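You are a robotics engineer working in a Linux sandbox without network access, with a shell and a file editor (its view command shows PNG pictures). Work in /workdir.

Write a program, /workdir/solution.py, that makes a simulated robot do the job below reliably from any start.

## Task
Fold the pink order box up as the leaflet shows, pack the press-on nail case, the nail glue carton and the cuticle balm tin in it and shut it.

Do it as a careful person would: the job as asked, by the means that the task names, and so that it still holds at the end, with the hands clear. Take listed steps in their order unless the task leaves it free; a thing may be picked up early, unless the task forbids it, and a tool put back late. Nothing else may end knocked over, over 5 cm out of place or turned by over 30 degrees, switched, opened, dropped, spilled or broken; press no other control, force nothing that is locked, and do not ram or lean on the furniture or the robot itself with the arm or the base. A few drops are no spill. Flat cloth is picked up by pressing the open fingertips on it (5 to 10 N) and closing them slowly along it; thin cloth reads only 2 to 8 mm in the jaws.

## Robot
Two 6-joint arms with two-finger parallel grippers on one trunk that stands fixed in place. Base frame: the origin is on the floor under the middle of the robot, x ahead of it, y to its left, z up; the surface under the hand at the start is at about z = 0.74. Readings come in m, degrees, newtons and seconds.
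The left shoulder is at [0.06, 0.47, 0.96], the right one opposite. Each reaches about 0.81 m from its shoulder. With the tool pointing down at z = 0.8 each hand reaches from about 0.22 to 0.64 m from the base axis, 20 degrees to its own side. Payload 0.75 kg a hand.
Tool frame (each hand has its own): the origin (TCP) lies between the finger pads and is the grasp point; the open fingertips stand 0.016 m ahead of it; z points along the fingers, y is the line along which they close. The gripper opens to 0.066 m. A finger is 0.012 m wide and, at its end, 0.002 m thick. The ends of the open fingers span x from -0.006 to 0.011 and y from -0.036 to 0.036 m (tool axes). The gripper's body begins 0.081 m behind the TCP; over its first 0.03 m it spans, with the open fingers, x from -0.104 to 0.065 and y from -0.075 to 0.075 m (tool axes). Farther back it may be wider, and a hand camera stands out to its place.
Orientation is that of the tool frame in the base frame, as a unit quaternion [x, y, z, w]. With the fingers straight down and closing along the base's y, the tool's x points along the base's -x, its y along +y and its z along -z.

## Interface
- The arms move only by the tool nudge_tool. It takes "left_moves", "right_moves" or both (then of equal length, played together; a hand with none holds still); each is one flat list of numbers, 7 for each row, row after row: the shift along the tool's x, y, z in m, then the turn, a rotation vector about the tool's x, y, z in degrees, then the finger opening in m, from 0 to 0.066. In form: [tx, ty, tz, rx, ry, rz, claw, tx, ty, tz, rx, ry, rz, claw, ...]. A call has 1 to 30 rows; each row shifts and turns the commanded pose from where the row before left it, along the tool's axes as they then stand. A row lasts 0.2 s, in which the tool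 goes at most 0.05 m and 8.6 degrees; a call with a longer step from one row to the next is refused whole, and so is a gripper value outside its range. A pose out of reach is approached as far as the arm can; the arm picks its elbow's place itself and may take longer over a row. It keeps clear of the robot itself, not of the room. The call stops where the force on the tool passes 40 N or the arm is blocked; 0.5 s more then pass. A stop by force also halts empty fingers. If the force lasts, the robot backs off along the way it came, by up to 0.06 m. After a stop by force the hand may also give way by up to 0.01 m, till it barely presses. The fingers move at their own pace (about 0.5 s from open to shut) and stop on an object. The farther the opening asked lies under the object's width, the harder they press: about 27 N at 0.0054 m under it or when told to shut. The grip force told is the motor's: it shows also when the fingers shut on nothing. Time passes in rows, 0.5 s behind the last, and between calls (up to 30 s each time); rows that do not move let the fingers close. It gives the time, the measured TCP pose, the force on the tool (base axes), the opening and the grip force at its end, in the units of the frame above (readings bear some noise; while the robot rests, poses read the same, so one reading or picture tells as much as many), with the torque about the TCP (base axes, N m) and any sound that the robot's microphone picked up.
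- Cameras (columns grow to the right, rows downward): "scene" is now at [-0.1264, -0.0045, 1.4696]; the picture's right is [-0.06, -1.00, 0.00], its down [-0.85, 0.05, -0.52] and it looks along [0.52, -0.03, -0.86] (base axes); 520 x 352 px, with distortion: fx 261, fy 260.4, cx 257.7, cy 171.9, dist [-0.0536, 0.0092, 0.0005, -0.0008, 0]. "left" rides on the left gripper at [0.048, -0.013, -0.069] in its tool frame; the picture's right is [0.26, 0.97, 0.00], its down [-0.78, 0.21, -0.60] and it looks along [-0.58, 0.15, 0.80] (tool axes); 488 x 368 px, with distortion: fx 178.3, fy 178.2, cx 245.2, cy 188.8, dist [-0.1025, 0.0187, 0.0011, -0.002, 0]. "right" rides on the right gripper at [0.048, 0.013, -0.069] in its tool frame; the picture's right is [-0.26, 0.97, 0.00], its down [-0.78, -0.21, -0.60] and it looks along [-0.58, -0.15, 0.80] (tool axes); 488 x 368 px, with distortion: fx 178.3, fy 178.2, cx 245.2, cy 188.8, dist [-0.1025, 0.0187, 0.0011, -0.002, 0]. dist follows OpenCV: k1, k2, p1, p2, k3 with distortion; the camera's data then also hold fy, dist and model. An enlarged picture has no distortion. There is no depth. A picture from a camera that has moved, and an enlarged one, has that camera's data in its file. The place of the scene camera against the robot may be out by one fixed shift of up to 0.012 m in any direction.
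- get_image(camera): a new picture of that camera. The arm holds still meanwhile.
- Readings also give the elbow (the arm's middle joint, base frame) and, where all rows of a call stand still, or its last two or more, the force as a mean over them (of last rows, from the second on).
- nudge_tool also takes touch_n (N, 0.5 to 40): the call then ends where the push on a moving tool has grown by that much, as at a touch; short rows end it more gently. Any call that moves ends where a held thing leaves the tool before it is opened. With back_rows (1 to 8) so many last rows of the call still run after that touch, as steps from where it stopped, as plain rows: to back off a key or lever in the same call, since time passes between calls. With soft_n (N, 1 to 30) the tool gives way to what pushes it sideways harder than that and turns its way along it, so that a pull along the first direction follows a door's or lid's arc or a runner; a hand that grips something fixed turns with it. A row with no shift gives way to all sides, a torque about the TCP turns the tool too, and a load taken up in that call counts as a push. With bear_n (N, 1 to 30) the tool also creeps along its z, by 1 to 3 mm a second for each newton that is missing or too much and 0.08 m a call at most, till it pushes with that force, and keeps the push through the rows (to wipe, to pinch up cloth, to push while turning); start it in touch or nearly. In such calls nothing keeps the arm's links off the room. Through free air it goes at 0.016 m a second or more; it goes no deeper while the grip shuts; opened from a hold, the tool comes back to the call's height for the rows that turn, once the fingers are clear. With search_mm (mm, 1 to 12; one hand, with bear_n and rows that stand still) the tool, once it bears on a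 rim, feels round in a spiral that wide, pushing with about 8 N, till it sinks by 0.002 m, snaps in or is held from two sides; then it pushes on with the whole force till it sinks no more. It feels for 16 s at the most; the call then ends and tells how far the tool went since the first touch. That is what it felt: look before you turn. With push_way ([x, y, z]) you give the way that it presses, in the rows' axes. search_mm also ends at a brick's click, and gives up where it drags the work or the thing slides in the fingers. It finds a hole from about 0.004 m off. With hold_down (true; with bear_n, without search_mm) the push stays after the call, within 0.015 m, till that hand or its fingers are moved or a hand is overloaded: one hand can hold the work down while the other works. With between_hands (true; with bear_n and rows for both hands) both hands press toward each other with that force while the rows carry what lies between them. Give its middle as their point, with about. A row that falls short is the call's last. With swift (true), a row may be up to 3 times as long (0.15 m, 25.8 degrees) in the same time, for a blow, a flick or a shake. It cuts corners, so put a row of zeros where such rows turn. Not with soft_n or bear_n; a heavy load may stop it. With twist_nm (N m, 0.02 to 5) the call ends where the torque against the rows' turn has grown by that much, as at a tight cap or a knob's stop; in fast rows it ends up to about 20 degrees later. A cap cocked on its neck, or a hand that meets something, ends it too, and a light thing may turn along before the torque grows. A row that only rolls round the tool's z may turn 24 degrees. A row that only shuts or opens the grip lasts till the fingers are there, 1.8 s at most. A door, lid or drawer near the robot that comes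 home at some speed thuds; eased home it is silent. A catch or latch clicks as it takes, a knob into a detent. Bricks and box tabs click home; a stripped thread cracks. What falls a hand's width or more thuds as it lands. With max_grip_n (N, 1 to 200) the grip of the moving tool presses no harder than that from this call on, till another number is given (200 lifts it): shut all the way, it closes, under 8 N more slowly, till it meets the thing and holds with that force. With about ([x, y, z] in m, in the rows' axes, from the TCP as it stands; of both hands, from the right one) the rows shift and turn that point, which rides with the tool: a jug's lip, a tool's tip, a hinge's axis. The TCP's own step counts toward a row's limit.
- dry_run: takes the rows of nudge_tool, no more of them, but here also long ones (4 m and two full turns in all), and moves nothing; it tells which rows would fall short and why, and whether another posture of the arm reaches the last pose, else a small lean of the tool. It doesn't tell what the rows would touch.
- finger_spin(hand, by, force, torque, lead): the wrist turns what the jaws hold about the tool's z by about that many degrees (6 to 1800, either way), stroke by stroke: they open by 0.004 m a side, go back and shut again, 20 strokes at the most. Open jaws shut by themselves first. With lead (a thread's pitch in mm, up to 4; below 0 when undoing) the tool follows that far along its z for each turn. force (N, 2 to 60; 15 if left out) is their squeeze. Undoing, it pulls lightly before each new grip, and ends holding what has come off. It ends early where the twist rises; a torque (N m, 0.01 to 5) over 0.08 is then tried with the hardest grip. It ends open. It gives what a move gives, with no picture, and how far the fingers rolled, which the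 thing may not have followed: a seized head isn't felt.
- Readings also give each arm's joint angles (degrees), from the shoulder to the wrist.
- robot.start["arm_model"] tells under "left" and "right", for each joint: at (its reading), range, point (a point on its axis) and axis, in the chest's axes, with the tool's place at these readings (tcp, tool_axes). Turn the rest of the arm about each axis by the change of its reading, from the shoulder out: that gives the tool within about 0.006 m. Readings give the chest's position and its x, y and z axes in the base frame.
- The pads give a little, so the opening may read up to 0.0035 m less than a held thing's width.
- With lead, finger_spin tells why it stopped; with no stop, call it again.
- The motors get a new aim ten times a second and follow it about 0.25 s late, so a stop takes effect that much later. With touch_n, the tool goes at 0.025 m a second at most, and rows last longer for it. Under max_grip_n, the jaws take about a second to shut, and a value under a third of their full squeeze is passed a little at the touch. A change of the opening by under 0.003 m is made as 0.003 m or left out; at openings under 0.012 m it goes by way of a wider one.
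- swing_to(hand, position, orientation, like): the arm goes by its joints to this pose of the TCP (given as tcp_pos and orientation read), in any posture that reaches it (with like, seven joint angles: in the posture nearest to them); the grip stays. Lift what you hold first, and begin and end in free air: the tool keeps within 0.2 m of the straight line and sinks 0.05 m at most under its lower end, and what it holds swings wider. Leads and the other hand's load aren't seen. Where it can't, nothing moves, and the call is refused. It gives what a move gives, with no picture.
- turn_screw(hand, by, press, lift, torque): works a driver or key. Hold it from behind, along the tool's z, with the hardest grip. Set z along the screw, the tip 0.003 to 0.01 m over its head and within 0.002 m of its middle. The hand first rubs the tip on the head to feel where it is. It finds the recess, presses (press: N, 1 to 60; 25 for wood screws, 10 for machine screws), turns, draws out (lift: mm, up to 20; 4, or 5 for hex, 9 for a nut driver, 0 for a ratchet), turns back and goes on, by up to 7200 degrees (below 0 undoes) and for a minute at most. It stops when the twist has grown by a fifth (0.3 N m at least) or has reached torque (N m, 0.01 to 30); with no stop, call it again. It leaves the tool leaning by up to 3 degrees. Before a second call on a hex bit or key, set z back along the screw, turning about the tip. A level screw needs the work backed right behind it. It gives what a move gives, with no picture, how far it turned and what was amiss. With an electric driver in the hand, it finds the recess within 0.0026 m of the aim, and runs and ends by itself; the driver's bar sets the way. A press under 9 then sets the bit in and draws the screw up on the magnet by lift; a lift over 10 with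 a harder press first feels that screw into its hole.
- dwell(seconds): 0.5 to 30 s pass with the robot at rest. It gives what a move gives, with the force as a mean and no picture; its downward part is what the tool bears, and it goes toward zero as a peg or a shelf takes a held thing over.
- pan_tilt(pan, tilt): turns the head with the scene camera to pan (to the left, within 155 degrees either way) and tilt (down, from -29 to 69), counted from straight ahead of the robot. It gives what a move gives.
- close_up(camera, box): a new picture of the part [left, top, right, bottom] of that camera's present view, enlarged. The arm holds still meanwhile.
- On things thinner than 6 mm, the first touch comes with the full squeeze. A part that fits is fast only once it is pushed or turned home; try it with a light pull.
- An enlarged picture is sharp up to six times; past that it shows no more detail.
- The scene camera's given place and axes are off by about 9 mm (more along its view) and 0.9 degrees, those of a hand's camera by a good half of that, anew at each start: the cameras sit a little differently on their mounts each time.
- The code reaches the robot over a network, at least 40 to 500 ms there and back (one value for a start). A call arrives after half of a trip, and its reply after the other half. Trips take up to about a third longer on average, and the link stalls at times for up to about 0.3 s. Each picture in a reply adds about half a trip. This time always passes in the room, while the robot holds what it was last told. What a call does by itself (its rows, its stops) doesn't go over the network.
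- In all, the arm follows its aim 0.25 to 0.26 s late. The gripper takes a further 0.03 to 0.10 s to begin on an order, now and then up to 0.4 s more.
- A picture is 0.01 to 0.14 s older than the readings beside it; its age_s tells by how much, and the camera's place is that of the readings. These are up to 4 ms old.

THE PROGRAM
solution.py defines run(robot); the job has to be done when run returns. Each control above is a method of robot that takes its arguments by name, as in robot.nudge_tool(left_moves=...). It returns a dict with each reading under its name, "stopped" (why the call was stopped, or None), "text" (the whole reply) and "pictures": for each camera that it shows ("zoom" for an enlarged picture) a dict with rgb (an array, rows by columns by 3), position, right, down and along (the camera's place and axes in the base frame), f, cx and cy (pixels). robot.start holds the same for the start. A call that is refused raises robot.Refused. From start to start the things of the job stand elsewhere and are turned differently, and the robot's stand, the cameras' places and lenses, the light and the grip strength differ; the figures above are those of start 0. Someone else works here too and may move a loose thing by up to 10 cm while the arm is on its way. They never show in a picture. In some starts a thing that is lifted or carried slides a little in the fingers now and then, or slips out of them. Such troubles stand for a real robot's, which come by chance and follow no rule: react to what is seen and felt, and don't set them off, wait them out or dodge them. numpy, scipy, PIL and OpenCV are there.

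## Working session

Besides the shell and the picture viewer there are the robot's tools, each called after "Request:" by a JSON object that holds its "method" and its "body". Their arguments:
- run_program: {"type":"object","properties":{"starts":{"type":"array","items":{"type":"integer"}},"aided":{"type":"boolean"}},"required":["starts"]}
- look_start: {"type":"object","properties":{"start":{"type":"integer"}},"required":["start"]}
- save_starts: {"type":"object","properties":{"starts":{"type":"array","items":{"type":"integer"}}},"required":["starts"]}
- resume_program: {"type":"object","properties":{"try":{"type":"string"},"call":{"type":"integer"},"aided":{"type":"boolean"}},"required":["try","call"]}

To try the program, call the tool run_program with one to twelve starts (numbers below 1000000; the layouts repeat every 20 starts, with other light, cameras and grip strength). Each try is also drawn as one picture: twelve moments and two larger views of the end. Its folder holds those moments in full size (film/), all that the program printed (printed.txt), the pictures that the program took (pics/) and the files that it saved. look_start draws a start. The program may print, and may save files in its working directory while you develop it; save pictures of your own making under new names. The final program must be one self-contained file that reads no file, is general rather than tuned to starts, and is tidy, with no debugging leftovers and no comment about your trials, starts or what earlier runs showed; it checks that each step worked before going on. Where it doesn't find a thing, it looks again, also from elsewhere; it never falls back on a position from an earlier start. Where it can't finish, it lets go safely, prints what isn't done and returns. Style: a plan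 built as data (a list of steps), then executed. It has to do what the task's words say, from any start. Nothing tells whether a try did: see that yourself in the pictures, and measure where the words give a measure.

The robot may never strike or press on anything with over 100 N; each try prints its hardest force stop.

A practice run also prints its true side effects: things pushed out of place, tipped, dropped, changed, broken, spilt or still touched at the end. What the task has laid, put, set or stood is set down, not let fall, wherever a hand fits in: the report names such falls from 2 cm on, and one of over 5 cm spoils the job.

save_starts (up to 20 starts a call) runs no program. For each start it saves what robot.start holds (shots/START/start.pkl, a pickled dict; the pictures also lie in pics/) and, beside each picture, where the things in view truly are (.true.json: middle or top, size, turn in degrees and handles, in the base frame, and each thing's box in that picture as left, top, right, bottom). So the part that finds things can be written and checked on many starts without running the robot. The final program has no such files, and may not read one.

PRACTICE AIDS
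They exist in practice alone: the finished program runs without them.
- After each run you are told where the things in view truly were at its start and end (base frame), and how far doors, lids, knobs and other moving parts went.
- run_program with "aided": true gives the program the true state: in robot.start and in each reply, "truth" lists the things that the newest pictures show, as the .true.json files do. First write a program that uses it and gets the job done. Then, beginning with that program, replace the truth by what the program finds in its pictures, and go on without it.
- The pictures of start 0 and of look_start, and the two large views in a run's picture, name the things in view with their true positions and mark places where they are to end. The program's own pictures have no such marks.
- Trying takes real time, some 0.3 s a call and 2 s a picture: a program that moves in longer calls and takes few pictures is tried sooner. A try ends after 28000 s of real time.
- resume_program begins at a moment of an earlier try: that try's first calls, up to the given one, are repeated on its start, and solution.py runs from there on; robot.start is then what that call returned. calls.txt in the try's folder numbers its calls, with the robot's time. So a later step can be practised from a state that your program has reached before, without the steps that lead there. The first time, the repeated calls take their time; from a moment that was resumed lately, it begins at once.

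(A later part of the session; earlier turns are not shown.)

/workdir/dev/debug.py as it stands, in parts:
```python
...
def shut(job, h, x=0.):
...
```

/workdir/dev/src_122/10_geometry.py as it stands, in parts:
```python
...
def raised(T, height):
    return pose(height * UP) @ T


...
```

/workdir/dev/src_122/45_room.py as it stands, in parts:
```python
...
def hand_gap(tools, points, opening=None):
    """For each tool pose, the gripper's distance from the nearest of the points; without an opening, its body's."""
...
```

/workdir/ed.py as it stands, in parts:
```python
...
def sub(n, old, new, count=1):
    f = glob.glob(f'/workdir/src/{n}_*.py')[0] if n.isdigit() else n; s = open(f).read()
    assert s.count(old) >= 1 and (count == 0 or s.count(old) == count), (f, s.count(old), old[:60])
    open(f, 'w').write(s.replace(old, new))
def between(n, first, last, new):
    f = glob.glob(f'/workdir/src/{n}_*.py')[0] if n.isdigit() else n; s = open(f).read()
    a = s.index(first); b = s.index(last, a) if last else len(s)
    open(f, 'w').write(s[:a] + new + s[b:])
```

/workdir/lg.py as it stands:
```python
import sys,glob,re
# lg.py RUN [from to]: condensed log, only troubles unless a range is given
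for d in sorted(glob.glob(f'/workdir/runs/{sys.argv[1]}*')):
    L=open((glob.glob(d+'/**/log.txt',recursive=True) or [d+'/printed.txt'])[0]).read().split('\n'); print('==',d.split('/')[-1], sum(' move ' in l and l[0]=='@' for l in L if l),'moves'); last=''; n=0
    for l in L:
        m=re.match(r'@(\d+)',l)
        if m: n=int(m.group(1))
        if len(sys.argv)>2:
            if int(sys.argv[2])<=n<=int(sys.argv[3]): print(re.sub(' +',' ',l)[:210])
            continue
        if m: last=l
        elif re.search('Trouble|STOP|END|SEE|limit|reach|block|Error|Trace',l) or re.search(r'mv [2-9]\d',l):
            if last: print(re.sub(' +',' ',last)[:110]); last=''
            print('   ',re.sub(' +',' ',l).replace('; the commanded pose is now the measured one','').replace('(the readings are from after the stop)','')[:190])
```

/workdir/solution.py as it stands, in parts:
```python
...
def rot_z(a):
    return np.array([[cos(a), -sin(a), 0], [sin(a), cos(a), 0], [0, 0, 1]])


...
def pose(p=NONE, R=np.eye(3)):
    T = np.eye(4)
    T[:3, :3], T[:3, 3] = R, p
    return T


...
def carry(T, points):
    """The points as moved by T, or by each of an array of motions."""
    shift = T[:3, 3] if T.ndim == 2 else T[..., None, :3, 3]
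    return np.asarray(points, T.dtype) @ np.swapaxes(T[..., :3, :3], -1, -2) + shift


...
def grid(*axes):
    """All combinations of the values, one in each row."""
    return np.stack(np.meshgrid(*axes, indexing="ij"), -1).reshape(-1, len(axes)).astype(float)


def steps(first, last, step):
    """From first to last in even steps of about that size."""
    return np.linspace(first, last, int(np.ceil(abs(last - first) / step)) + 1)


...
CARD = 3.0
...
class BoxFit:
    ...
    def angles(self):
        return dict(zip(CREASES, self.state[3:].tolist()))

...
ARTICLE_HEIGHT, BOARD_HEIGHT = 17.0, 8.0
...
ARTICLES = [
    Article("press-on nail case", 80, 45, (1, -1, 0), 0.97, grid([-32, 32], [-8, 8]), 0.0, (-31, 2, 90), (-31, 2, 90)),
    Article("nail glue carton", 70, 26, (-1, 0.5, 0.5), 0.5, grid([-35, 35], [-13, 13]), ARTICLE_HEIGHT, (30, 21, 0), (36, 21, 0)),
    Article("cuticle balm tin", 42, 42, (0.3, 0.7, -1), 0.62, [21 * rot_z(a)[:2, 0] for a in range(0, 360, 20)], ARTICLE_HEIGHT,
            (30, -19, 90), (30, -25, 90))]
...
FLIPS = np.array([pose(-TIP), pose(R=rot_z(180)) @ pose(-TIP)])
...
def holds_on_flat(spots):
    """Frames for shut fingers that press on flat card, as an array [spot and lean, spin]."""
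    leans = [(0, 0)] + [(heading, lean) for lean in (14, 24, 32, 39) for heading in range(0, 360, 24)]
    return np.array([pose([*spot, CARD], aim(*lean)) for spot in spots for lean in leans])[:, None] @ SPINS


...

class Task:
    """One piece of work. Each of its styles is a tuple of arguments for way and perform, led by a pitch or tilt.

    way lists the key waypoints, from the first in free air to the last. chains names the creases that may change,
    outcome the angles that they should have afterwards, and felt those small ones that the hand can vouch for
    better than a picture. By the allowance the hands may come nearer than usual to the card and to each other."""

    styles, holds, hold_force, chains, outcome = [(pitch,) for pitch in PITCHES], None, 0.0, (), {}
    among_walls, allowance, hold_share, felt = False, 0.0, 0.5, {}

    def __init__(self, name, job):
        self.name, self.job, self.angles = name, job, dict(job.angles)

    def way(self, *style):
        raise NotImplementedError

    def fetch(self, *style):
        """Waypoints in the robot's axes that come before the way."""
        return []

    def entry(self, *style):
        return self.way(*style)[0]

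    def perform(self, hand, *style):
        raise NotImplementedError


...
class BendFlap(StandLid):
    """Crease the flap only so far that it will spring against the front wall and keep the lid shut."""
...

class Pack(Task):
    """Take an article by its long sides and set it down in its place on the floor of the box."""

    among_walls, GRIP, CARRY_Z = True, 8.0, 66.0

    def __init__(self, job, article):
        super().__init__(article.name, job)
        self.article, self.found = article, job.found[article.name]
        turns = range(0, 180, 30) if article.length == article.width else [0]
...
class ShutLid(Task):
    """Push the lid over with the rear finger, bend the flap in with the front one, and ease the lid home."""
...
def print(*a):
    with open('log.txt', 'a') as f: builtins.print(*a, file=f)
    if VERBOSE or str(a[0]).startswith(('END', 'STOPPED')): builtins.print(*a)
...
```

```bash
cd /workdir && cat src/90_plan.py src/80_job.py
```

```text
# ---------------------------------------------------------------- the plan

def sides_left(job):
    return [(RaiseSide if job.angles[side + " side"] > 8 else LiftSide)(job, side) for side in SIDES if job.angles[side + " side"] < 85]


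def ears_left(job):
    return [TurnEar(job, side, end) for end in ("back", "front") for side in SIDES if abs(job.angles[f"{side} {end} ear"] - 90.5) > 7]


def front_left(job):
    if job.angles["front"] > 80 and job.angles["top"] + job.angles["inner"] > 160 and (job.rig.clicks or job.attempts["inner wall"] > 3):
        return []
    if job.attempts["front wall"] and job.angles["top"] + job.angles["inner"] > 42:
        return [BuildFront("inner wall", job)]
    return [LiftFront("front edge", job) if on_panel(job.angles, "inner", 0, INNER_EDGE_Y, 0)[2] < 9 else RaiseFront("front wall", job)]


def lid_left(job):
    if job.angles["back"] + job.angles["lid"] > 34:
        return [StandLid("back wall", job)] if job.angles["back"] < job.angles["lid"] + 8 else []
    return [LiftLid("lid's edge", job) if on_panel(job.angles, "flap", 0, EDGE_Y, 0)[2] < 9 else RaiseLid("open lid", job)]


def wings_left(job):
    return [TurnWing(job, side) for side in SIDES if abs(job.angles[side + " wing"] - 92) > 8]


def flap_left(job):
    return [] if 45 < job.angles["flap"] < 68 and job.angles["lid"] < 29 else [BendFlap("flap", job)]


def articles_left(job):
    """The first article that has not been set down in its place."""
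    for article in ARTICLES:
        spot = carry(inverse(job.box), np.r_[job.locate(article).place[:2], 0])
        if np.linalg.norm(spot[:2] - article.slot[:2]) > 11 or (article.name not in job.finished and job.attempts[article.name] < 3):
            return [Pack(job, article)]
    return []


def shutting_left(job):
    turn = job.angles["back"] + job.angles["lid"]
    if turn > 160:
        return [] if turn > 176 or (turn > 172 and job.attempts["lid ajar"] > 2) else [PressLid("lid ajar", job)]
    return flap_left(job) or [ShutLid("lid", job)]


Step = namedtuple("Step", "goal tasks rounds")
PLAN = [Step("stand both sides up", sides_left, 14),
        Step("turn the four ears in", ears_left, 10),
        Step("raise the front wall and lock the inner wall", front_left, 12),
        Step("raise the back wall and the lid", lid_left, 8),
        Step("fold the lid's wings in", wings_left, 6),
        Step("fold the lid's flap in", flap_left, 4),
        Step("pack the three articles", articles_left, 10),
        Step("shut the lid", shutting_left, 7)]


def run(robot):
    job, left = Job(robot), list(PLAN)
    try:
        if not any(job.calibrate() for _ in range(3)):
            raise Trouble("the arms could not be calibrated")
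        while left:
            job.complete(left[0])
            print(f"Done: {left.pop(0).goal}.")
    except (Trouble, robot.Refused) as trouble:
        job.withdraw()
        print(f"Stopped: {trouble}. Not done: {'; '.join(step.goal for step in left)}.")
# ---------------------------------------------------------------- the job

PARK = {"left": pose([300, 400, 1010], aim(0, 0)), "right": pose([290, -400, 1020], aim(0, 0))}


class Job:
    """What is known of the box and the things around it, and the means to look, to move and to do a task."""

    def __init__(self, robot):
        self.robot, self.rig, self.ground = robot, Rig(robot), Ground()
        self.place, self.angles = None, dict.fromkeys(CREASES, 0.0)
        self.scene_fix, self.overview = np.zeros(6), None
        self.found, self.low_spots = {}, []
        self.overfolded, self.attempts, self.finished, self.busy = {}, Counter(), set(), []

    @property
    def box(self):
        return on_table(self.place)

    def contains(self, place):
        return np.all(np.abs(carry(inverse(self.box), np.r_[place[:2], 0])[:2]) < [SIDE_X, WALL_Y])

    def overfold(self, name, usual, wanted, most):
        """How far to bend a crease so that it springs back to the wanted angle."""
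        if name not in self.overfolded or self.angles[name] < 60:
            return usual
        return min(most, self.overfolded[name] + (wanted - self.angles[name]) / 0.62)

    # ---- looking

    def scene(self, points=None):
        """A picture of the whole scene, or of the part around the points."""
        if points is None:
            reply = self.robot.get_image(camera="scene")
        else:
            uv, size = self.overview.project(points)[0], self.overview.size
            half = np.clip(np.max((np.ptp(uv, axis=0) + 22) / size), 1 / 6, 1) * size / 2
            middle = np.clip((uv.min(0) + uv.max(0)) / 2, half, size - half)
            reply = self.robot.close_up(camera="scene", box=[int(round(v)) for v in (*middle - half, *middle + half)])
        picture = Picture(next(iter(reply["pictures"].values())))
        picture.camera = nudged(picture.given, self.scene_fix)
        return picture

    def hand_picture(self, arm):
        picture = Picture(self.robot.get_image(camera=arm.name)["pictures"][arm.name])
        picture.camera = arm.tool @ arm.mount
        return picture

    def observe(self, chains=(), trust=0.0, hidden=False, otherwise=None):
        """Measure the box's place and the angles of those creases anew; tells how far the box has moved.

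        otherwise is a second guess at the angles. If the arms may be hiding the box, not seeing it changes nothing."""
        before, angles, points = self.box, self.angles, card_points(self.angles)

        def fit_near(place, guess):
            return BoxFit([self.scene(carry(on_table(place), np.vstack([points, card_points(guess)])))], place, guess).run(chains, trust)

        def best(*fits):
            return max(fits, key=lambda fit: fit.support)

        fit = fit_near(self.place, angles)
        if fit.support < 0.6 and otherwise:
            fit = best(fit, fit_near(self.place, otherwise))
        if fit.support < 0.6:
            wide = BoxFit([self.scene()], self.place, angles).run(chains, trust, lost=True)
            fit = best(fit, fit_near(wide.place, angles))
        if fit.support < 0.45:
            if hidden:
                return 0.0
            raise Trouble("the box was not found again")
        sought = {name for chain in chains for name in chain}
        self.place = fit.place
        self.angles = {name: new if name in sought or abs(new - angles[name]) > 8 else angles[name] for name, new in fit.angles.items()}
        return np.linalg.norm(carry(self.box, points) - carry(before, points), axis=1).max()

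    def locate(self, article, hidden=False):
        """Find an article where it was last seen, or else in the box, or else anywhere on the table."""
        def look(place, reach):
            return self.scene(carry(on_table(place), grid([-reach, reach], [-reach, reach], [10])))

        def near(place):
            picture = look(place, 75)
            floor = CARD if self.contains(place) else BOARD_HEIGHT * stands_on_board(picture, place, self.ground.tint)
            found = match_article(picture, article, place, 24, floor, 1.0, panel_corners(self.place, self.angles)[1:])
            return found if article.depth or found.score < 0.3 else face_article(picture, article, found)

        found = near(self.found[article.name].place) if article.name in self.found else Found(None, 0, 0)
        for area in [self.place, *SEARCH_AREAS][:2 if hidden else None]:
            if found.score < 0.55:
                rough = match_article(look(np.r_[area[:2], 0], 200), article, area, 170, BOARD_HEIGHT, 3.0)
                found = max(found, near(rough.place) if rough.score > 0.2 else found, key=lambda found: found.score)
        if found.score >= (0.45 if hidden else 0.3):
            self.found[article.name] = found
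        elif not hidden:
            raise Trouble(f"the {article.name} was not found")
        return found

    def survey(self):
        self.overview = self.scene()
        for article in ARTICLES:
            found = self.locate(article, hidden=True)
            if found.score > 0.45 and not self.contains(found.place):
                self.low_spots.append(found.place[:2])
        self.ground.survey(self.overview, self.place, self.angles, self.low_spots)

    def find_blank(self):
        for pan, tilt in ((0, 56), (35, 52), (-35, 52), (0, 40), (0, 56)):
            self.robot.pan_tilt(pan=pan, tilt=tilt)
            self.place, share = find_flat_blank(self.scene())
            if share > 0.5:
                return self.survey()
        raise Trouble("the flat box was not found")

    def calibrate(self):
        """Find the blank and show it to both hands from several sides; tells whether all views agree."""
        for arm in self.rig.arms.values():
            self.park(arm)
        self.find_blank()
        scene, views = self.scene(carry(self.box, RIM_POINTS)), []
        rim = sight_rim(scene, self.place)
        for arm in self.rig.arms.values():
            lens = Picture(self.robot.start["pictures"][arm.name])
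            for k, T in enumerate(survey_poses(arm, lens, self.box, self.ground)):
                self.hop(arm, T, (OPEN, 45.0)[k % 2])
                self.rig.dwell(1)
                picture = self.hand_picture(arm)
                views.append(HandView(arm, arm.q, arm.gap, picture, sight_rim(picture, self.place)))
            self.park(arm)
        views = [view for view in views if len(view.rim.points) > 25]
        if len(rim.points) < 60 or min(sum(view.arm is arm for view in views) for arm in self.rig.arms.values()) < 3:
            return False
        self.place, self.scene_fix, worst = calibrate(list(self.rig.arms.values()), self.place, scene, rim, views)
        self.low_spots = []
        self.survey()
        return worst < 0.7 and self.observe() < 4

    # ---- moving

    def hop(self, arm, T, opening, load=()):
        """Through free air to a tool pose, in an arc that keeps clear of the box, the other arm and all else."""
        other = next(other for other in self.rig.arms.values() if other is not arm)
        card = np.zeros((0, 3)) if self.place is None else carry(self.box, card_points(self.angles))
        first, last, shares = arm.goal + arm.offset, arm.ik(T), steps(0, 1, 1 / 16)[:, None]
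        home = arm.ik(PARK[arm.name]) - (first + last) / 2

        def arc(lift, retreat):
            detour = retreat * home * [1, 1, 1, 0, 0, 0] + lift * np.array([0, -1, 0, 0, 1, 0])
            return np.array([arm.fk(q) for q in first + shares * (last - first) + np.minimum(1, 2 - np.abs(4 * shares - 2)) * detour])

        def merit(bulge):
            tools = arc(*bulge)[1:-1]
            ends = carry(tools, np.vstack([[TIP - 35 * Y, TIP + 35 * Y], *load]))
            gaps = [hand_gap(tools, card, max(opening, arm.gap)), self.ground.hand_room(tools), self.ground.gap(ends).min(1),
                    np.linalg.norm(ends[:, :, None] - card[::2], axis=-1).min((1, 2), initial=99), ends[..., 2].min(1) - TABLE_Z - 20,
                    hand_gap(tools, carry(other.target, hand_points(other.gap)), OPEN) - 15,
                    hand_gap(tools, other.forearm(other.target)) - 30, 30 + 5 * arm.slack(arm.joints_for(tools))]
            gaps = np.minimum(np.min(gaps, 0), 28)
            return gaps.min() + 0.5 * gaps.mean() - 0.25 * bulge[0] - 5 * bulge[1]

        tools = arc(*max(itertools.product((0, 4, 8, 14, 22), (0, 0.4, 0.8)), key=merit))
        self.rig.play({arm: self.rig.track(arm, [(T, opening, NONE) for T in tools[4::4]], 220, by_joints=True)}, rest=2)

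    def park(self, arm):
        self.insist("going home", self.hop, arm, PARK[arm.name], OPEN)
        self.rig.anchor(arm, PARK[arm.name])
        self.busy = [other for other in self.busy if other is not arm]

    def let_go(self, arm):
        T, opening = arm.tool, 0.0 if arm.gap < 0.8 else min(OPEN, arm.gap + 16)
        self.rig.play({arm: self.rig.track(arm, [(T, arm.opening, NONE), (T, opening, NONE)], 60)}, rest=3, max_grip_n=200)
        ways = [raised(T @ pose(-back * UP), up) for back, up in ((25, 45), (0, 60), (45, 0))]
        way = max(ways, key=lambda T: min(0, arm.slack(arm.joints_for(T)), self.ground.hand_room(T)))
        self.rig.play({arm: self.rig.track(arm, [(way, opening, NONE)], 60)})

    def withdraw(self):
        """Let go of everything and bring the hands home, the last one in first."""
        for arm in self.busy[::-1]:
            self.insist("letting go", self.let_go, arm)
            self.park(arm)

    @staticmethod
    def attempt(name, action, *arguments):
        try:
            action(*arguments)
        except Trouble as trouble:
            print(f"Trouble with {name}: {trouble}.")
            return False
        return True

    def insist(self, name, action, *arguments):
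        return any(self.attempt(name, action, *arguments) for _ in range(3))

    def arrive(self, hand, waypoint):
        """Come to a waypoint above the box, and see that the box is still where it was."""
        self.busy.append(hand.arm)
        hand.hop(waypoint)
        if self.observe(hidden=True) > 8:
            raise Trouble("the box has been moved")

    def transfer(self, transfer):
        hand, grip = Hand(self, transfer.arm, transfer.flip), transfer.grip
        self.arrive(hand, aside(grip, 55 * UP))
        hand.go(aside(grip, 10 * UP), settle=True)
        hand.go(grip, speed=30, rest=1)
        if not grip.push.any():
            hand.take(0.8, 12)
            grip = aside(grip, 2 * UP, opening=0.0)
        hand.go(grip, *(grip._replace(frame=inverse(self.box) @ box @ grip.frame) for box in on_table(transfer.route[1:])), rest=1)
        self.place = transfer.route[-1]
        hand.go(aside(transfer.grip, NONE, opening=grip.opening), settle=not grip.push.any())
        self.rig.grip(hand.arm, transfer.grip.opening)
        hand.go(aside(transfer.grip, 55 * UP))
        self.park(hand.arm)

    def perform(self, task, choice):
        hand, way = Hand(self, choice.worker, choice.flip, choice.holder, task.hold_share), task.way(*choice.style)
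        if choice.holder:
            holder = Hand(self, choice.holder)
            self.arrive(holder, aside(choice.hold, 60 * UP))
            holder.go(aside(choice.hold, 8 * UP), speed=100, settle=True)
            holder.hold(choice.hold, task.hold_force)
        self.arrive(hand, task.entry(*choice.style))
        task.perform(hand, *choice.style)
        hand.go(way[-1], speed=90)
        self.angles.update(task.outcome)
        self.park(hand.arm)
        if choice.holder:
            holder.go(choice.hold, aside(choice.hold, 60 * UP), speed=90)
            self.park(holder.arm)

    def advance(self, tasks):
        """Do the first task that can be done here; move the box beforehand where the hands would have too little room."""
        options = [Options(task) for task in tasks]
        for wanted in (7, 2, 0, None):
            choices = [option.choose(self.place) for option in options]
            task, choice = max(zip(tasks, choices), key=lambda pair: min(pair[1].margin, 7))
            if wanted is None or choice.margin >= wanted:
                break
            self.survey()
            transfer = better_station(self, options, max(choice.margin + 3, 0))
            if not transfer:
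                break
            self.attempt("moving the box", self.transfer, transfer)
            self.withdraw()
            self.observe()
        if choice.margin < -2:
            raise Trouble(f"there is no place where the hands could work on the {task.name}")
        smooth = self.attempt("the " + task.name, self.perform, task, choice)
        self.withdraw()
        (self.finished.add if smooth else self.finished.discard)(task.name)
        self.observe(task.chains, 4.0 * smooth, otherwise=task.angles if smooth else {**task.angles, **task.outcome})
        if all(abs(self.angles[name] - angle) < 20 for name, angle in task.felt.items()):
            self.angles.update(task.felt)
        self.attempts.update([task.name, (task.name, choice.worker.name, (choice.style, choice.flip)), (task.name, spot_of(choice.hold))])

    def complete(self, step):
        for _ in range(step.rounds):
            tasks = step.tasks(self)
            if not tasks:
                return
            self.advance(tasks)
        if step.tasks(self):
            raise Trouble("too many attempts failed")
```

```bash
cd /workdir && cat src/70_planning.py && sed -n 1,30p src/58_articles.py && cat src/60_hands.py
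```

```text
# ---------------------------------------------------------------- planning

Choice = namedtuple("Choice", "margin worker holder style flip hold")
Transfer = namedtuple("Transfer", "arm flip grip route")
NO_CHOICE = Choice(-99.0, None, None, None, None, None)
ENOUGH = 16.0


def reach_margin(arm, tools, spin=True):
    """How far (a degree counting as 2 mm) the arm stays from its limits along each row of tool poses."""
    q = arm.joints_for(tools)
    jump = np.abs(np.diff(q, axis=-2)).max((-1, -2), initial=0)
    return 2 * arm.slack(q, spin).min(-1) - 99 * (jump > 130)


def spot_of(hold):
    return hold and tuple(np.round(hold.frame[:2, 3] / 10))


class Options:
    """The styles of a task and the holds that go with them, rated for any place of the box.

    A margin is the least room, in millimetres, that is left to anything that must not be met."""

    def __init__(self, task):
        self.task, self.job = task, task.job
        ways = {style: task.way(*style) for style in task.styles}
        self.variants = [(style, flip) for style in task.styles for flip in (0, 1)]
        self.tools = np.array([[w.frame @ FLIPS[flip] for w in ways[style]] for style, flip in self.variants])
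        self.openings = [w.opening for w in ways[task.styles[0]]]
        self.pushes = np.array([w.push for w in ways[task.styles[0]]])
        shapes = [raised_points({**task.angles, **w.angles}) for w in ways[task.styles[0]]]
        gaps = [hand_gap(self.tools[:, k], shape) - 3 + task.allowance for k, shape in enumerate(shapes)]
        if task.among_walls:
            gaps += [10 + 2 * hand_gap(self.tools[:, k], shape, self.openings[k]) for k, shape in enumerate(shapes)]
        self.fetches = np.array([[w.frame @ FLIPS[flip] for w in task.fetch(*style)] for style, flip in self.variants])
        self.fit = {arm: np.min(gaps, 0) for arm in self.job.rig.arms.values()}
        for arm in self.fit if self.fetches.size else ():
            self.fit[arm] = np.min([self.fit[arm], reach_margin(arm, self.fetches), self.job.ground.hand_room(self.fetches).min(1)], 0)
        swept = np.unique(np.round(np.vstack(shapes + [raised_points(task.angles)]) / 8), axis=0) * 8
        self.outline = np.vstack([edge_points(task.angles), swept[::5]])
        self.costs = np.array([0.15 * abs(style[0]) for style, _ in self.variants])
        if task.holds is not None:
            self.rate_holds(np.vstack(shapes), raised_points(task.angles), raised_points({**task.angles, **task.outcome}))

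    def fetch_room(self, box):
        if not self.fetches.size:
            return 99.0
        opening = self.task.fetch(*self.task.styles[0])[0].opening
        return 14 + 2 * hand_gap(self.fetches, carry(box, raised_points(self.task.angles)), opening).min(1)

    def rate_holds(self, during, before, after):
        """Keep the holds that stay clear of the card, and find how far each is from the working hand."""
        holds = self.task.holds @ FLIPS[0]
        if holds[0, 0, 2, 3] > WALL:
            during, before, after = (points[points[:, 2] > WALL + 5] for points in (during, before, after))
        during = during[np.unique(np.round(during / 10), axis=0, return_index=True)[1]]
        clear = np.minimum(hand_gap(holds, during, 0), hand_gap(raised(holds, 35), np.vstack([before, after]), 0))
        clear = np.minimum(4 + 1.5 * clear, carry(holds, BODY_CORNERS)[..., 2].min(-1) - 10)
        keep = clear.max(1) > min(8, clear.max() - 4)
        self.holds, self.pairs = holds[keep], []
        for tools in self.tools:
            points = np.vstack([carry(T, np.vstack([BODY_CORNERS, hand_points(opening)[::7]])) for T, opening in zip(tools, self.openings)])
            self.pairs.append(np.minimum(hand_gap(self.holds, points, 0) - 12, clear[keep]) + self.task.allowance)
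        self.pairs = np.array(self.pairs)
        levers = self.tools[:, None, :, :3, 3] - carry(self.holds[:, 0], [TIP])
        twists = np.abs(np.cross(levers, self.pushes)[..., 2]).max(-1)
        tried = [self.job.attempts[self.task.name, spot_of(self.task_hold((k, 0)))] for k in range(len(self.holds))]
        self.hold_costs = (0.015 * twists + 2 * np.array(tried))[..., None] + 8 * (1 + self.holds[..., 2, 2])

    def work_margins(self, arm, boxes):
        """For each frame of the box and each variant."""
        tools = boxes[:, None, None] @ self.tools
        margins = np.minimum(reach_margin(arm, tools), self.fit[arm])
        live = margins > -5
        tips = np.array([[TIP + side * (opening / 2 + 3) * Y for side in (-1, 1)] for opening in self.openings])
        tips = np.einsum("mnij,nkj->mnki", tools[live][..., :3, :3], tips) + tools[live][..., None, :3, 3]
        room = np.minimum(self.job.ground.hand_room(tools[live]), self.job.ground.gap(tips).min(-1) + 8)
        margins[live] = np.minimum(margins[live], room.min(-1))
        return margins

    def rough_margins(self, boxes):
        """For each frame of the box about the best margin, and no less."""
        best = np.full(len(boxes), -99.0)
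        for worker, holder in itertools.permutations(self.job.rig.arms.values()):
            margins = self.work_margins(worker, boxes)
            live = margins.max(1) > -5
            if self.task.holds is not None and live.any():
                reach = reach_margin(holder, (boxes[live, None] @ self.holds[:, 0])[:, :, None], spin=False)
                margins[live] = np.minimum(margins[live], np.stack([np.minimum(reach, pair).max(1) for pair in self.pairs.max(2)], 1))
            best = np.maximum(best, margins.max(1))
        return best

    def choose(self, place):
        """The best hand, style and hold while the box is at that place."""
        box, ground, ranked = on_table(place), self.job.ground, []
        room = np.minimum(8 + ground.box_room(box, self.outline[self.outline[:, 2] > 8]), self.fetch_room(box))
        for worker, holder in itertools.permutations(self.job.rig.arms.values()):
            work = np.minimum(self.work_margins(worker, box[None])[0], room)
            costs = self.costs + [2 * self.job.attempts[self.task.name, worker.name, variant] for variant in self.variants]
            if self.task.holds is None:
                ranked += [(min(margin, ENOUGH) + 0.05 * margin - cost, Choice(margin, worker, None, *variant, None))
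                           for margin, cost, variant in zip(work, costs, self.variants)]
                continue
            holds = box @ self.holds
            hold = np.minimum(reach_margin(holder, np.stack([holds, raised(holds, 60)], 2)), ground.hand_room(holds))
            parts = np.broadcast_arrays(work[:, None, None], hold, self.pairs)
            least = np.min(parts, 0)
            merit = np.minimum(least, ENOUGH) + 0.04 * np.minimum(parts, 40).sum(0) - costs[:, None, None] - self.hold_costs
            for k in np.argsort(-merit, axis=None)[:40:2]:
                v, *h = np.unravel_index(k, merit.shape)
                apart = self.arms_apart(worker, box @ self.tools[v], holder, holds[tuple(h)])
                margin = min(least.flat[k], apart - 8 + self.task.allowance)
                ranked.append((merit.flat[k] - min(least.flat[k], ENOUGH) + min(margin, ENOUGH),
                               Choice(margin, worker, holder, *self.variants[v], self.task_hold(h))))
        return max(ranked, key=lambda entry: entry[0])[1]

    def task_hold(self, index):
        return Waypoint(self.holds[tuple(index)] @ inverse(FLIPS[0]), 0.0)

    def arms_apart(self, worker, tools, holder, hold):
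        """The least distance between the two arms, forearms included."""
        work_arm, hold_arm = worker.forearm(tools).reshape(-1, 3), holder.forearm(hold)
        hold_hand = carry(hold, hand_points(0))
        gaps = [hand_gap(T, hold_hand, opening) for T, opening in zip(tools, self.openings)]
        gaps += [hand_gap(hold, carry(T, hand_points(opening)), 0) for T, opening in zip(tools, self.openings)]
        return min(*gaps, hand_gap(tools, hold_arm).min() - 30, hand_gap(hold, work_arm) - 30,
                   np.linalg.norm(work_arm[:, None] - hold_arm, axis=-1).min() - 70)


def box_grips(angles):
    """Waypoints at which a hand can move the box: pinches on its walls or, while it has none, presses on its floor."""
    walls = [(side + " side", (s * (SIDE_X + 24), y), 90 + 90 * s) for side, s in SIDES.items() for y in (0, -35, 35)]
    walls += [("front", (x, -WALL_Y - 24, CARD / 2 + 3.4), 90) for x in (0, -40, 40) if angles["top"] > 70]
    grips = [pinch(angles, name, point, heading + pitch, 34.0) for pitch in (0, 12, -12, 24, -24)
             for name, point, heading in walls if angles[name] > 65]
    return grips or [Waypoint(pose([0, y, CARD + 5 * abs(sin(pitch))], jaws(heading, 0, pitch)), OPEN, -12 * UP)
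                     for pitch in (0, 12, -12) for y in (0, 30, -30) for heading in range(0, 180, 45)]


def clear_routes(job, goal, stations, distance):
    """Ways to slide the box to the goal, straight or by way of one of the stations, the best first.

    They keep that distance from other things or more, except where the box sets out and arrives."""
    def leg(first, last):
        return first[..., None, :] + steps(0, 1, 0.05)[:, None] * (last - first)[..., None, :]

    goal, stations = (np.concatenate([p[..., :2], job.place[2] + wrap(p[..., 2:] - job.place[2])], -1) for p in (goal, stations))
    detour = np.linalg.norm((stations - job.place) * [1, 1, 2], axis=1) + np.linalg.norm((stations - goal) * [1, 1, 2], axis=1)
    vias = np.vstack([(job.place + goal) / 2, stations[np.argsort(detour)[:900:5]]])
    routes = np.concatenate([leg(job.place, vias), leg(vias, goal)[:, 1:]], 1)
    gaps = job.ground.box_gaps(on_table(routes), edge_points(job.angles))
    travel = np.linalg.norm(np.diff(routes, axis=1, prepend=routes[:, :1]) * [1, 1, 2], axis=-1).cumsum(1)
    possible = np.minimum(gaps[..., :1] + 0.12 * travel, gaps[..., -1:] + 0.12 * (travel[:, -1:] - travel))
    order = np.argsort(travel[:, -1] + 25 * np.max(np.minimum(possible, 14) - gaps, (0, 2), initial=0))
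    return routes[order[np.all(gaps >= np.minimum(possible - 5, distance), (0, 2))[order]], ::4]


def plan_transfer(job, goal, stations, distance):
    """The hand, grip and route by which to slide the box to the goal; None if there are none."""
    grips = box_grips(job.angles)
    tools = np.array([grip.frame for grip in grips])[:, None] @ FLIPS
    costs = 25 * (1 + tools[..., 2, 2]) + 0.02 * np.min(np.abs(tools[..., :2, 3]), -1)
    for route in clear_routes(job, goal, stations, distance)[:30:6]:
        ways = np.concatenate([job.box @ raised(tools, 55)[:, :, None], on_table(route) @ tools[:, :, None]], 2)
        clear = np.minimum(job.ground.hand_room(ways).min(-1), hand_gap(tools, raised_points(job.angles)))
        margins = {arm: np.minimum(reach_margin(arm, ways), clear) for arm in job.rig.arms.values()}
        arm = max(margins, key=lambda arm: np.max(np.minimum(margins[arm], ENOUGH) - costs))
        k, flip = np.unravel_index(np.argmax(np.minimum(margins[arm], ENOUGH) - costs), costs.shape)
        if margins[arm][k, flip] > 3:
            return Transfer(arm, flip, grips[k], route)
    return None


def better_station(job, options, least):
    """The transfer to the place that best suits the tasks, if one of them gets more than the least margin there."""
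    turns = np.arange(-180, 180, 8) if not box_grips(job.angles)[0].push.any() else [0]
    stations = job.place + grid(np.arange(-160, 161, 16), np.arange(-560, 561, 16), turns)
    stations = stations[(stations[:, 0] > 260) & (stations[:, 0] < 520) & (np.abs(stations[:, 1]) < 400)]
    room = np.concatenate([job.ground.box_room(on_table(part), options[0].outline) for part in np.array_split(stations, 20)])
    stations, room = stations[room > 2], room[room > 2]
    if not len(stations):
        return None
    tall = carry(on_table(stations), raised_points(job.angles)[::4])
    waiting = np.reshape([found.place for found in job.found.values() if not job.contains(found.place)], (-1, 3))
    shade = np.minimum(tall[..., None, 2] - TABLE_Z, 100) - np.linalg.norm(tall[..., None, :2] - waiting[:, :2], axis=-1)
    travel = 0.012 * np.linalg.norm((stations - job.place) * [1, 1, 2], axis=1) - 0.4 * np.minimum(room, 14)
    travel += 0.1 * shade.max((1, 2), initial=0)

    def merit(margins):
        margins = np.interp(margins, [-2, 10, 25], [-2, 10, 14])
        return 0.5 * (margins.max(0) + margins.mean(0))

    rough = np.hstack([[option.rough_margins(on_table(part)) for option in options]
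                       for part in np.array_split(stations, 1 + len(stations) // 400)])
    bounds, rated = merit(rough) - travel, []
    for k in np.argsort(-bounds)[:50]:
        if len(rated) >= 8 and bounds[k] < max(rated)[0]:
            break
        margins = np.array([option.choose(stations[k]).margin for option in options])
        if margins.max() > least:
            rated.append((merit(margins) - travel[k], k))
    transfers = (plan_transfer(job, stations[k], stations, distance) for distance in (9, 3) for _, k in sorted(rated, reverse=True))
    return next(filter(None, transfers), None)
# ---------------------------------------------------------------- the articles

ARTICLE_HEIGHT, BOARD_HEIGHT = 17.0, 8.0
Article = namedtuple("Article", "name length width hue least mark depth slot entry")
Found = namedtuple("Found", "place floor score")

# hue weighs red, green and blue; mark is the outline of what has that hue, depth how far down that reaches.
# An article is lowered at its entry, where it has most room, and then moved to its slot, clear of wings and flap.
ARTICLES = [
    Article("press-on nail case", 80, 45, (1, -1, 0), 0.97, grid([-32, 32], [-8, 8]), 0.0, (-31, 2, 90), (-31, 2, 90)),
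    Article("nail glue carton", 70, 26, (-1, 0.5, 0.5), 0.5, grid([-35, 35], [-13, 13]), ARTICLE_HEIGHT, (30, 21, 0), (36, 21, 0)),
    Article("cuticle balm tin", 42, 42, (0.3, 0.7, -1), 0.62, [21 * rot_z(a)[:2, 0] for a in range(0, 360, 20)], ARTICLE_HEIGHT,
            (30, -19, 90), (30, -25, 90))]
SEARCH_AREAS = [(x, y, 0) for y in (20, -300, 340) for x in (450, 740)]


def disc(radius):
    return cv2.getStructuringElement(cv2.MORPH_ELLIPSE, (2 * int(radius) + 1,) * 2)


def match_article(picture, article, middle, reach, floor, step, walls=()):
    """The best place for the article within reach of the middle, if it stood that far above the table.

    The walls may hide a part of it."""
    top, half = TABLE_Z + floor + ARTICLE_HEIGHT, int(68 / step)
    scale, around = picture.pixels_per_mm(np.r_[middle[:2], top]), np.arange(-half - int(reach / step), half + int(reach / step) + 1) * step
    blurred = cv2.GaussianBlur(picture.rgb.astype(np.float32), (0, 0), 0.6 * scale)
    hue = cv2.morphologyEx(blurred @ np.array(article.hue, np.float32) / np.maximum(blurred.mean(2), 35), cv2.MORPH_CLOSE, disc(1 + 3 * scale))
    hue, hidden = (picture.top_view(middle[0] + around, middle[1] + around, top, layer) for layer in (hue, picture.cover(walls)))
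    votes, eye = np.clip((hue - article.least) / 0.15, -1, 1), picture.camera[:3, 3]
# ---------------------------------------------------------------- a hand at work

# A waypoint's frame lies between the ends of the fingers and is given in the box's axes, as is its push.
# angles holds the creases that are bent meanwhile. A hand can take each frame in two ways, half a turn apart.
Waypoint = namedtuple("Waypoint", "frame opening push angles", defaults=(NONE, {}))
FLIPS = np.array([pose(-TIP), pose(R=rot_z(180)) @ pose(-TIP)])


def jaws(heading, roll=0.0, pitch=0.0):
    """Fingers down, closing along the heading; roll lifts the front finger, which is the one on the heading's side."""
    return rot_z(heading) @ rot_y(-roll) @ rot_x(pitch) @ np.array([[0, 1, 0], [1, 0, 0], [0, 0, -1.0]])


def by_rear_finger(point, R, opening, push=NONE, angles=None):
    """The waypoint that puts the lowest corner of the rear fingertip at the point."""
    corner = [-np.clip(100 * R[2, 0], -5, 5), -opening / 2 - 0.6, 0]
    return Waypoint(pose(point - R @ corner, R), opening, push, angles or {})


def pinch(angles, name, point, heading, opening=0.0, back=0.0):
    """A pinch on a panel. The point and the way the fingers point are given as on the flat blank."""
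    fingers = rot_z(heading)[:, 0]
    frame = pose(np.r_[point, CARD / 2][:3] - back * fingers, np.stack([np.cross(UP, fingers), UP, fingers], 1))
    return Waypoint(panel_poses(angles)[name] @ frame, opening, NONE, angles)


def aside(waypoint, shift, **changes):
    """The waypoint shifted, with no push."""
    return waypoint._replace(frame=pose(shift) @ waypoint.frame, **{"push": NONE, **changes})


class Hand:
    """An arm at work on the box. The arm that holds the box meanwhile takes up a share of its sideways push."""

    def __init__(self, job, arm, flip=0, holder=None, share=0.0):
        self.job, self.rig, self.arm, self.flip, self.holder, self.share = job, job.rig, arm, flip, holder, share

    def tool(self, waypoint):
        return self.job.box @ waypoint.frame @ FLIPS[self.flip]

    @property
    def rear_tip(self):
        return carry(inverse(self.job.box) @ self.arm.tool @ inverse(FLIPS[self.flip]), -self.arm.gap / 2 * Y)

    def miss(self, waypoint):
        """From the rear fingertip to where it should be."""
        return carry(waypoint.frame, -waypoint.opening / 2 * Y) - self.rear_tip

    def hop(self, waypoint, load=()):
        self.job.hop(self.arm, self.tool(waypoint), waypoint.opening, load)

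    def go(self, *waypoints, speed=60.0, rest=0, settle=False):
        axes, holder = self.job.box[:3, :3], self.holder
        track = self.rig.track(self.arm, [(self.tool(w), w.opening, axes @ w.push) for w in waypoints], speed)
        tracks = {self.arm: track}
        if holder:
            tracks[holder] = [(holder.goal, 0.0, np.r_[-self.share * push[:2], holder.push[2]]) for _, _, push in track]
        self.rig.play(tracks, rest)
        if settle:
            self.rig.settle(self.arm)

    def hold(self, waypoint, force):
        """Press down there, but not so that the force as it is read comes near the robot's limit."""
        self.go(waypoint._replace(push=-force * UP), speed=30, rest=3)
        if self.arm.load > 26:
            self.go(waypoint._replace(push=-max(force + 26 - self.arm.load, force / 2) * UP), speed=30)

    def follow(self, waypoints, most=12.0):
        """Along the waypoints against a load: the push is raised until the fingertip keeps up."""
        extra = 0.0
        self.go(waypoints[0], speed=30, rest=1)
        for before, waypoint in zip(waypoints, waypoints[1:]):
            way = unit(self.miss(waypoint) - self.miss(before))
            for _ in range(4):
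                self.go(waypoint._replace(push=waypoint.push + extra * way), speed=30)
                miss = self.miss(waypoint)
                if np.linalg.norm(miss) > 20:
                    raise Trouble(f"the {self.arm.name} finger slipped or stuck")
                extra = np.clip(extra + 0.7 * (miss @ way) / self.arm.give(self.job.box[:3, :3] @ way), -4, most)
                if miss @ way < (1 if waypoint is waypoints[-1] else 4):
                    break

    def lift(self, at, top, step, squeeze):
        """Raise an edge by friction along the waypoints at(angle, squeeze); tells whether it is still on the finger.

        The aim stays just ahead of the fingertip, and the force on the jaws shows how hard the edge is really pressed."""
        angles = steps(0, top, 1)
        heights = [self.miss(at(angle, 0))[2] + self.rear_tip[2] for angle in angles]
        angle, press, extra = 0.0, squeeze, 0.0
        for count in range(10 + int(2 * top / step)):
            felt = 2 * self.arm.squeeze
            if angle > top - 2 or (felt < 0.7 and count > 1):
                return felt > 2
            press = np.clip(press + 0.5 * (squeeze - felt), 0, squeeze + 4)
            ahead = at(min(angle + step * np.interp(count, [0, 2], [0, 1]), top), press)
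            way = unit(self.miss(at(angle + step, 0)) - self.miss(at(angle, 0)))
            self.go(ahead._replace(push=ahead.push + extra * way), speed=30)
            extra = np.clip(extra + 0.6 * (self.miss(ahead) @ way) / self.arm.give(self.job.box[:3, :3] @ way), -4, 14)
            angle = np.interp(self.rear_tip[2], heights, angles)
        raise Trouble(f"the {self.arm.name} finger stuck")

    def take(self, thinnest, thickest, force=200):
        """Shut the fingers on something of about that thickness."""
        if not thinnest < self.rig.grip(self.arm, 0, max_grip_n=force) < thickest:
            raise Trouble(f"the {self.arm.name} hand closed to {self.arm.gap:.1f} mm")

    def keep(self, thinnest):
        if self.arm.gap < thinnest:
            raise Trouble(f"it slipped out of the {self.arm.name} hand")
```

```bash
cd /workdir && python3 lg.py 122_start76 1110 1260 | cut -c1-230
```

```text
== 122_start76 4 moves
@1121 t2707 lid: R(-16, 25)0 m6 hold [-34. -60. 49.] lean 45 cpu 16
Trouble with the lid: it jams.
 see 1154 [0.89] mv 3 back 44 lid 35 flap 54
@1154 t2794 flap: R(0, -35)0 m17 hold [-40. 5. 3.] lean 32 cpu 4
 # 1163 ['stopped in row 8 (left hand): the force on the tool passed its limit at 40 N (the readings are from after the stop); the commanded pose is now the measured one']
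Trouble with the flap: a move was stopped: stopped in row 8 (left hand): the force on the tool passed its limit at 40 N (the readings are from after the stop); the commanded pose is now the measured one.
 see 1169 [0.89] mv 0 back 44 lid 34 flap 54
@1169 t2836 flap: R(0, 0)0 m17 hold [ 0. 25. 3.] lean 32 cpu 5
 # 1178 ['stopped in row 9 (left hand): the force on the tool passed its limit at 45 N (the readings are from after the stop); the commanded pose is now the measured one']
Trouble with the flap: a move was stopped: stopped in row 9 (left hand): the force on the tool passed its limit at 45 N (the readings are from after the stop); the commanded pose is now the measured one.
 see 1184 [0.86] mv 6 back 44 lid 35 flap 54
@1184 t2884 flap: R(0, 35)0 m20 hold [40. 25. 3.] lean 32 cpu 5
 # 1193 ['stopped in row 9 (left hand): the force on the tool passed its limit at 40 N (the readings are from after the stop); the commanded pose is now the measured one']
Trouble with the flap: a move was stopped: stopped in row 9 (left hand): the force on the tool passed its limit at 40 N (the readings are from after the stop); the commanded pose is now the measured one.
 see 1199 [0.88] mv 11 back 44 lid 34 flap 55
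@1199 t2929 flap: R(-16, 0)0 m16 hold [0. 5. 3.] lean 24 cpu 4
 see 1227 [0.89] mv 3 back 38 lid 23 flap 55
@1227 t3011 move R [ 339. -113. -149.] > [ 339. -121. -159.] > [ 339. -129. -169.] cpu 12
@1227 t3068 lid: R(-16, 25)1 m11 hold [-31. -59. 52.] lean 45 cpu 14
 see 1292 [0.82] mv 2 back 87 lid 96 flap 89
END 1292 pics 166 t 3187.0
```

```bash
cd /workdir && cat ed.py x8.py x7.py mk.py && grep -n "def hand_gap" -A22 src/*.py | cut -c1-200 && grep -n "def grid\|def steps" -A4 src/10_geometry.py
```

```text
"""tiny edit helper: from ed import *; sub('65', old, new)"""
import glob
def sub(n, old, new, count=1):
    f = glob.glob(f'/workdir/src/{n}_*.py')[0] if n.isdigit() else n; s = open(f).read()
    assert s.count(old) >= 1 and (count == 0 or s.count(old) == count), (f, s.count(old), old[:60])
    open(f, 'w').write(s.replace(old, new))
def between(n, first, last, new):
    f = glob.glob(f'/workdir/src/{n}_*.py')[0] if n.isdigit() else n; s = open(f).read()
    a = s.index(first); b = s.index(last, a) if last else len(s)
    open(f, 'w').write(s[:a] + new + s[b:])
_go = Hand.go
def slow(h, *ws, **k):
    _go(h, *ws, **k)
    if h.holder:
        r = h.job.robot; r.truth = {}; r.get_image(camera=h.arm.name); w = ws[-1]
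        place, a = true_state(r.truth, h.job.angles)
        E = inverse(h.job.box) @ h.job.D @ on_table(place) if place is not None else np.eye(4)
        print(r.n, 'want %.0f %.0f %.0f' % tuple(w.angles.get(n, 0) for n in ('back', 'lid', 'flap')), 'is', ' '.join('%.0f' % a[n] if n in KNOWN else '?' for n in ('back', 'lid', 'flap')), 'p', w.push[1:], 'miss', h.miss(w), 'G %.1f H %.0f' % (h.arm.squeeze, h.holder.load), 'box', np.r_[E[:2, 3], heading_of(E[:, 0])])
Hand.go = slow
_go = Hand.go
def slow(h, *ws, **k):
    _go(h, *ws, **k)
    if h.holder:
        r = h.job.robot; r.truth = {}; r.get_image(camera=h.arm.name)
        a = ' '.join(f"{short(k[15:])} {t['now']:.1f}" for k, t in r.truth.items() if 'now' in t and abs(t['now'] - h.job.angles.get(k[15:], 0)) > 0.35 and 'ear' not in k)
        print(r.n, 'p', ws[-1].push, 'tip', h.rear_tip, 'G %.1f H %.0f' % (h.arm.squeeze, h.holder.load), a)
Hand.go = slow
"""mk.py [final] [from=RUN:CALL] [steps=N] [calls=N] [v=N] [x=file]"""
import glob, sys, base64
opt = dict(a.split('=') if '=' in a else (a, 1) for a in sys.argv[1:])
text = '\n\n'.join(open(f).read() for f in sorted(glob.glob('/workdir/src/*.py')))
if 'final' not in opt:
    saved, call = None, 0
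    if 'from' in opt:
        run, call = opt['from'].split(':'); saved = base64.b64encode(open(glob.glob(f'/workdir/runs/{run}*/**/ck_{call}.pkl', recursive=True)[0], 'rb').read()).decode()
    text += open('/workdir/dbg.py').read()
    text += f"SAVED, SAVED_CALL, STOP_STEP, STOP_CALL, STOP_TRIES, VERBOSE = {saved!r}, {call}, {opt.get('steps', 8)}, {opt.get('calls', 99999)}, {opt.get('tries', 99)}, {opt.get('v', 0)}\n"
    text += f"FIRST_STEP = {opt.get('step')}\n"
    if 'x' in opt: text += open(opt['x']).read()
open('/workdir/solution.py', 'w').write(text); compile(text, 's', 'exec'); print(len(text.split('\n')), 'lines')
src/45_room.py:36:def hand_gap(tools, points, opening=None):
src/45_room.py-37-    """For each tool pose, the gripper's distance from the nearest of the points; without an opening, its body's."""
src/45_room.py-38-    def nearest(field, local):
src/45_room.py-39-        cell = np.clip((local - FIELD_CORNER) / FIELD_CELL + 0.5, 0, len(field) - 1).astype(np.int16)
src/45_room.py-40-        return field[cell[..., 0], cell[..., 1], cell[..., 2]].min(-1, initial=60)
src/45_room.py-41-
src/45_room.py-42-    local = carry(inverse(tools).astype(np.float32), points)
src/45_room.py-43-    gap = nearest(BODY_FIELD, local)
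src/45_room.py-44-    if opening is None:
src/45_room.py-45-        return gap
src/45_room.py-46-    local[..., 1] = np.abs(local[..., 1]) - opening / 2
src/45_room.py-47-    return np.minimum(gap, nearest(FINGER_FIELD, local))
src/45_room.py-48-
src/45_room.py-49-
src/45_room.py-50-def plate_gap(points):
src/45_room.py-51-    """Distance of each point from the robot's own plate."""
src/45_room.py-52-    return np.maximum(points[..., 0] - PLATE_X, points[..., 2] - PLATE_TOP)
src/45_room.py-53-
src/45_room.py-54-
src/45_room.py-55-class Ground:
src/45_room.py-56-    """A map of what is not bare table. A patch with pink print on it is the leaflet and stands tall; the rest is low."""
src/45_room.py-57-
src/45_room.py-58-    CELL, HIDDEN_X = 5.0, 245.0
128:def grid(*axes):
129-    """All combinations of the values, one in each row."""
130-    return np.stack(np.meshgrid(*axes, indexing="ij"), -1).reshape(-1, len(axes)).astype(float)
131-
132-
133:def steps(first, last, step):
134-    """From first to last in even steps of about that size."""
135-    return np.linspace(first, last, int(np.ceil(abs(last - first) / step)) + 1)
```

```bash
cd /workdir && cat > e.py <<'EOF'
from ed import *
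sub('65', '''class Task:
    """One piece''', '''def holds_beside_articles():
    """The holds on the floor that are still free once the box is packed."""
    tops = np.vstack([carry(pose([*article.slot[:2], CARD + ARTICLE_HEIGHT], rot_z(article.slot[2])),
                            grid(steps(-0.5, 0.5, 0.08), steps(-0.5, 0.5, 0.1), [0]) * [article.length, article.width, 0]) for article in ARTICLES])
    holds = holds_on_flat([(-68, 10), (-68, 35), (10, 51), (40, 51), (66, -10)])
    return holds[hand_gap(holds @ FLIPS[0], tops, 0).min(1) > 3]


class Task:
    """One piece''')
sub('65', '''class Pack(Task):''', '''class BendFlapAgain(BendFlap):
    """The same on the packed box, after the lid has failed to shut."""

    holds = holds_beside_articles()


class Pack(Task):''')
sub('90', '''def flap_left(job):
    return [] if 45 < job.angles["flap"] < 68 and job.angles["lid"] < 29 else [BendFlap("flap", job)]''',
'''def flap_left(job, task=BendFlap):
    return [] if 45 < job.angles["flap"] < 68 and job.angles["lid"] < 29 else [task("flap", job)]''')
sub('90', 'return flap_left(job) or [ShutLid("lid", job)]', 'return flap_left(job, BendFlapAgain) or [ShutLid("lid", job)]')
sub('90', 'sides_left, 14', 'sides_left, 20')
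sub('90', 'shutting_left, 7', 'shutting_left, 9')
sub('90', 'lid_left, 8', 'lid_left, 12')
EOF
python3 e.py && python3 mk.py final && python3 - <<'EOF'
import numpy as np, time
t=time.time()
import solution as s
print(time.time()-t)
h=s.BendFlapAgain.holds
print(h.shape)
from collections import Counter
print(Counter((tuple(x[0,:2,3]), round(np.degrees(np.arccos(-x[0,2,2])))) for x in h))
EOF
sed -n 1,35p src/45_room.py
```

```text
2312 lines
3.2940123081207275
(87, 12, 4, 4)
Counter({((np.float64(-68.0), np.float64(35.0)), 39): 6, ((np.float64(40.0), np.float64(51.0)), 32): 6, ((np.float64(-68.0), np.float64(10.0)), 24): 5, ((np.float64(-68.0), np.float64(10.0)), 32): 5, ((np.float64(-68.0), np.float64(10.0)), 39): 5, ((np.float64(-68.0), np.float64(35.0)), 24): 5, ((np.float64(-68.0), np.float64(35.0)), 32): 5, ((np.float64(10.0), np.float64(51.0)), 39): 5, ((np.float64(40.0), np.float64(51.0)), 14): 5, ((np.float64(40.0), np.float64(51.0)), 24): 5, ((np.float64(40.0), np.float64(51.0)), 39): 5, ((np.float64(-68.0), np.float64(10.0)), 14): 4, ((np.float64(10.0), np.float64(51.0)), 14): 4, ((np.float64(10.0), np.float64(51.0)), 24): 4, ((np.float64(10.0), np.float64(51.0)), 32): 4, ((np.float64(-68.0), np.float64(35.0)), 14): 3, ((np.float64(66.0), np.float64(-10.0)), 24): 3, ((np.float64(66.0), np.float64(-10.0)), 32): 3, ((np.float64(66.0), np.float64(-10.0)), 39): 3, ((np.float64(66.0), np.float64(-10.0)), 14): 2})
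# ---------------------------------------------------------------- room for the hands and the box

BODY_BLOCKS = np.array([((-30, 26), (-75, 75), (-100, -76)), ((-28, 26), (-28, 28), (-225, -100)),
                        ((-114, -60), (-22, 22), (-138, -95)), ((-60, -28), (-14, 14), (-135, -112)),
                        ((26, 66), (-24, 24), (-90, -68))], float)
FINGER_BLOCKS = np.array([((-2, 10), (0, 4), (6, 15.5)), ((-6, 13), (0, 9), (-4, 6)), ((-12, 16), (0, 14), (-15, -4)),
                          ((-20, 18), (0, 21), (-45, -15)), ((-25, 22), (0, 26), (-81, -45))], float)
FIELD_CORNER, FIELD_CELL = np.array([-168.0, -150.0, -264.0], np.float32), 3.0


def _distance_field(blocks):
    cells = (grid(*3 * [np.arange(110)]) * FIELD_CELL + FIELD_CORNER).astype(np.float32)
    field = np.full(len(cells), 60.0, np.float32)
    for block in blocks:
        d = np.abs(cells - block.mean(1)) - np.ptp(block, axis=1) / 2
        field = np.minimum(field, np.linalg.norm(np.maximum(d, 0), axis=1) + np.minimum(d.max(1), 0))
    return field.reshape(110, 110, 110)


def _block_points(blocks, step):
    return np.vstack([grid(*(steps(low, high, step) for low, high in block)) for block in blocks])


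BODY_FIELD, FINGER_FIELD = _distance_field(BODY_BLOCKS), _distance_field(FINGER_BLOCKS)
BODY_POINTS = _block_points(BODY_BLOCKS, 60)
FINGER_POINTS = np.vstack([grid(block[0], block[1, 1:], block[2, 1:]) for block in FINGER_BLOCKS])
BODY_CORNERS = np.vstack([grid([-30, 26], [-75, 75], [-76]), grid([-114], [-22, 22], [-138, -95]), grid([66], [-24, 24], [-68])])


def hand_points(opening):
    """Points all over the gripper, in its own axes."""
    finger = FINGER_POINTS + opening / 2 * Y
    return np.vstack([BODY_POINTS, finger, finger * [1, -1, 1]])
```

```bash
cd /workdir && cat > e.py <<'EOF'
from ed import *
between('65', 'def holds_beside_articles', 'class Task:', '')
sub('65', '''    """The same on the packed box, after the lid has failed to shut."""

    holds = holds_beside_articles()''', '''    """The same after the lid has failed to shut. The floor is covered by then, so the box is held down by the tin."""

    holds, hold_force = raised(holds_on_flat([TIN.slot[:2]]), ARTICLE_HEIGHT), 13.0''')
sub('58', '''ARTICLES = [
''', '''CASE, GLUE, TIN = ARTICLES = [
''')
sub('58', 'CASE, GLUE, TIN = ARTICLES = [', 'ARTICLES = [')
sub('58', 'SEARCH_AREAS = ', 'TIN = ARTICLES[-1]\nSEARCH_AREAS = ')
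EOF
python3 e.py && grep -n "def raised(" -A5 src/10_geometry.py && python3 mk.py from=122_start76:1154 tries=4 x=x8.py
```

```text
103:def raised(T, height):
104-    return pose(height * UP) @ T
105-
106-
107-def blend(A, B, t):
108-    return pose(A[:3, 3] * (1 - t) + B[:3, 3] * t, A[:3, :3] @ rot_vec(t * turn_of(A[:3, :3].T @ B[:3, :3])))
2475 lines
```

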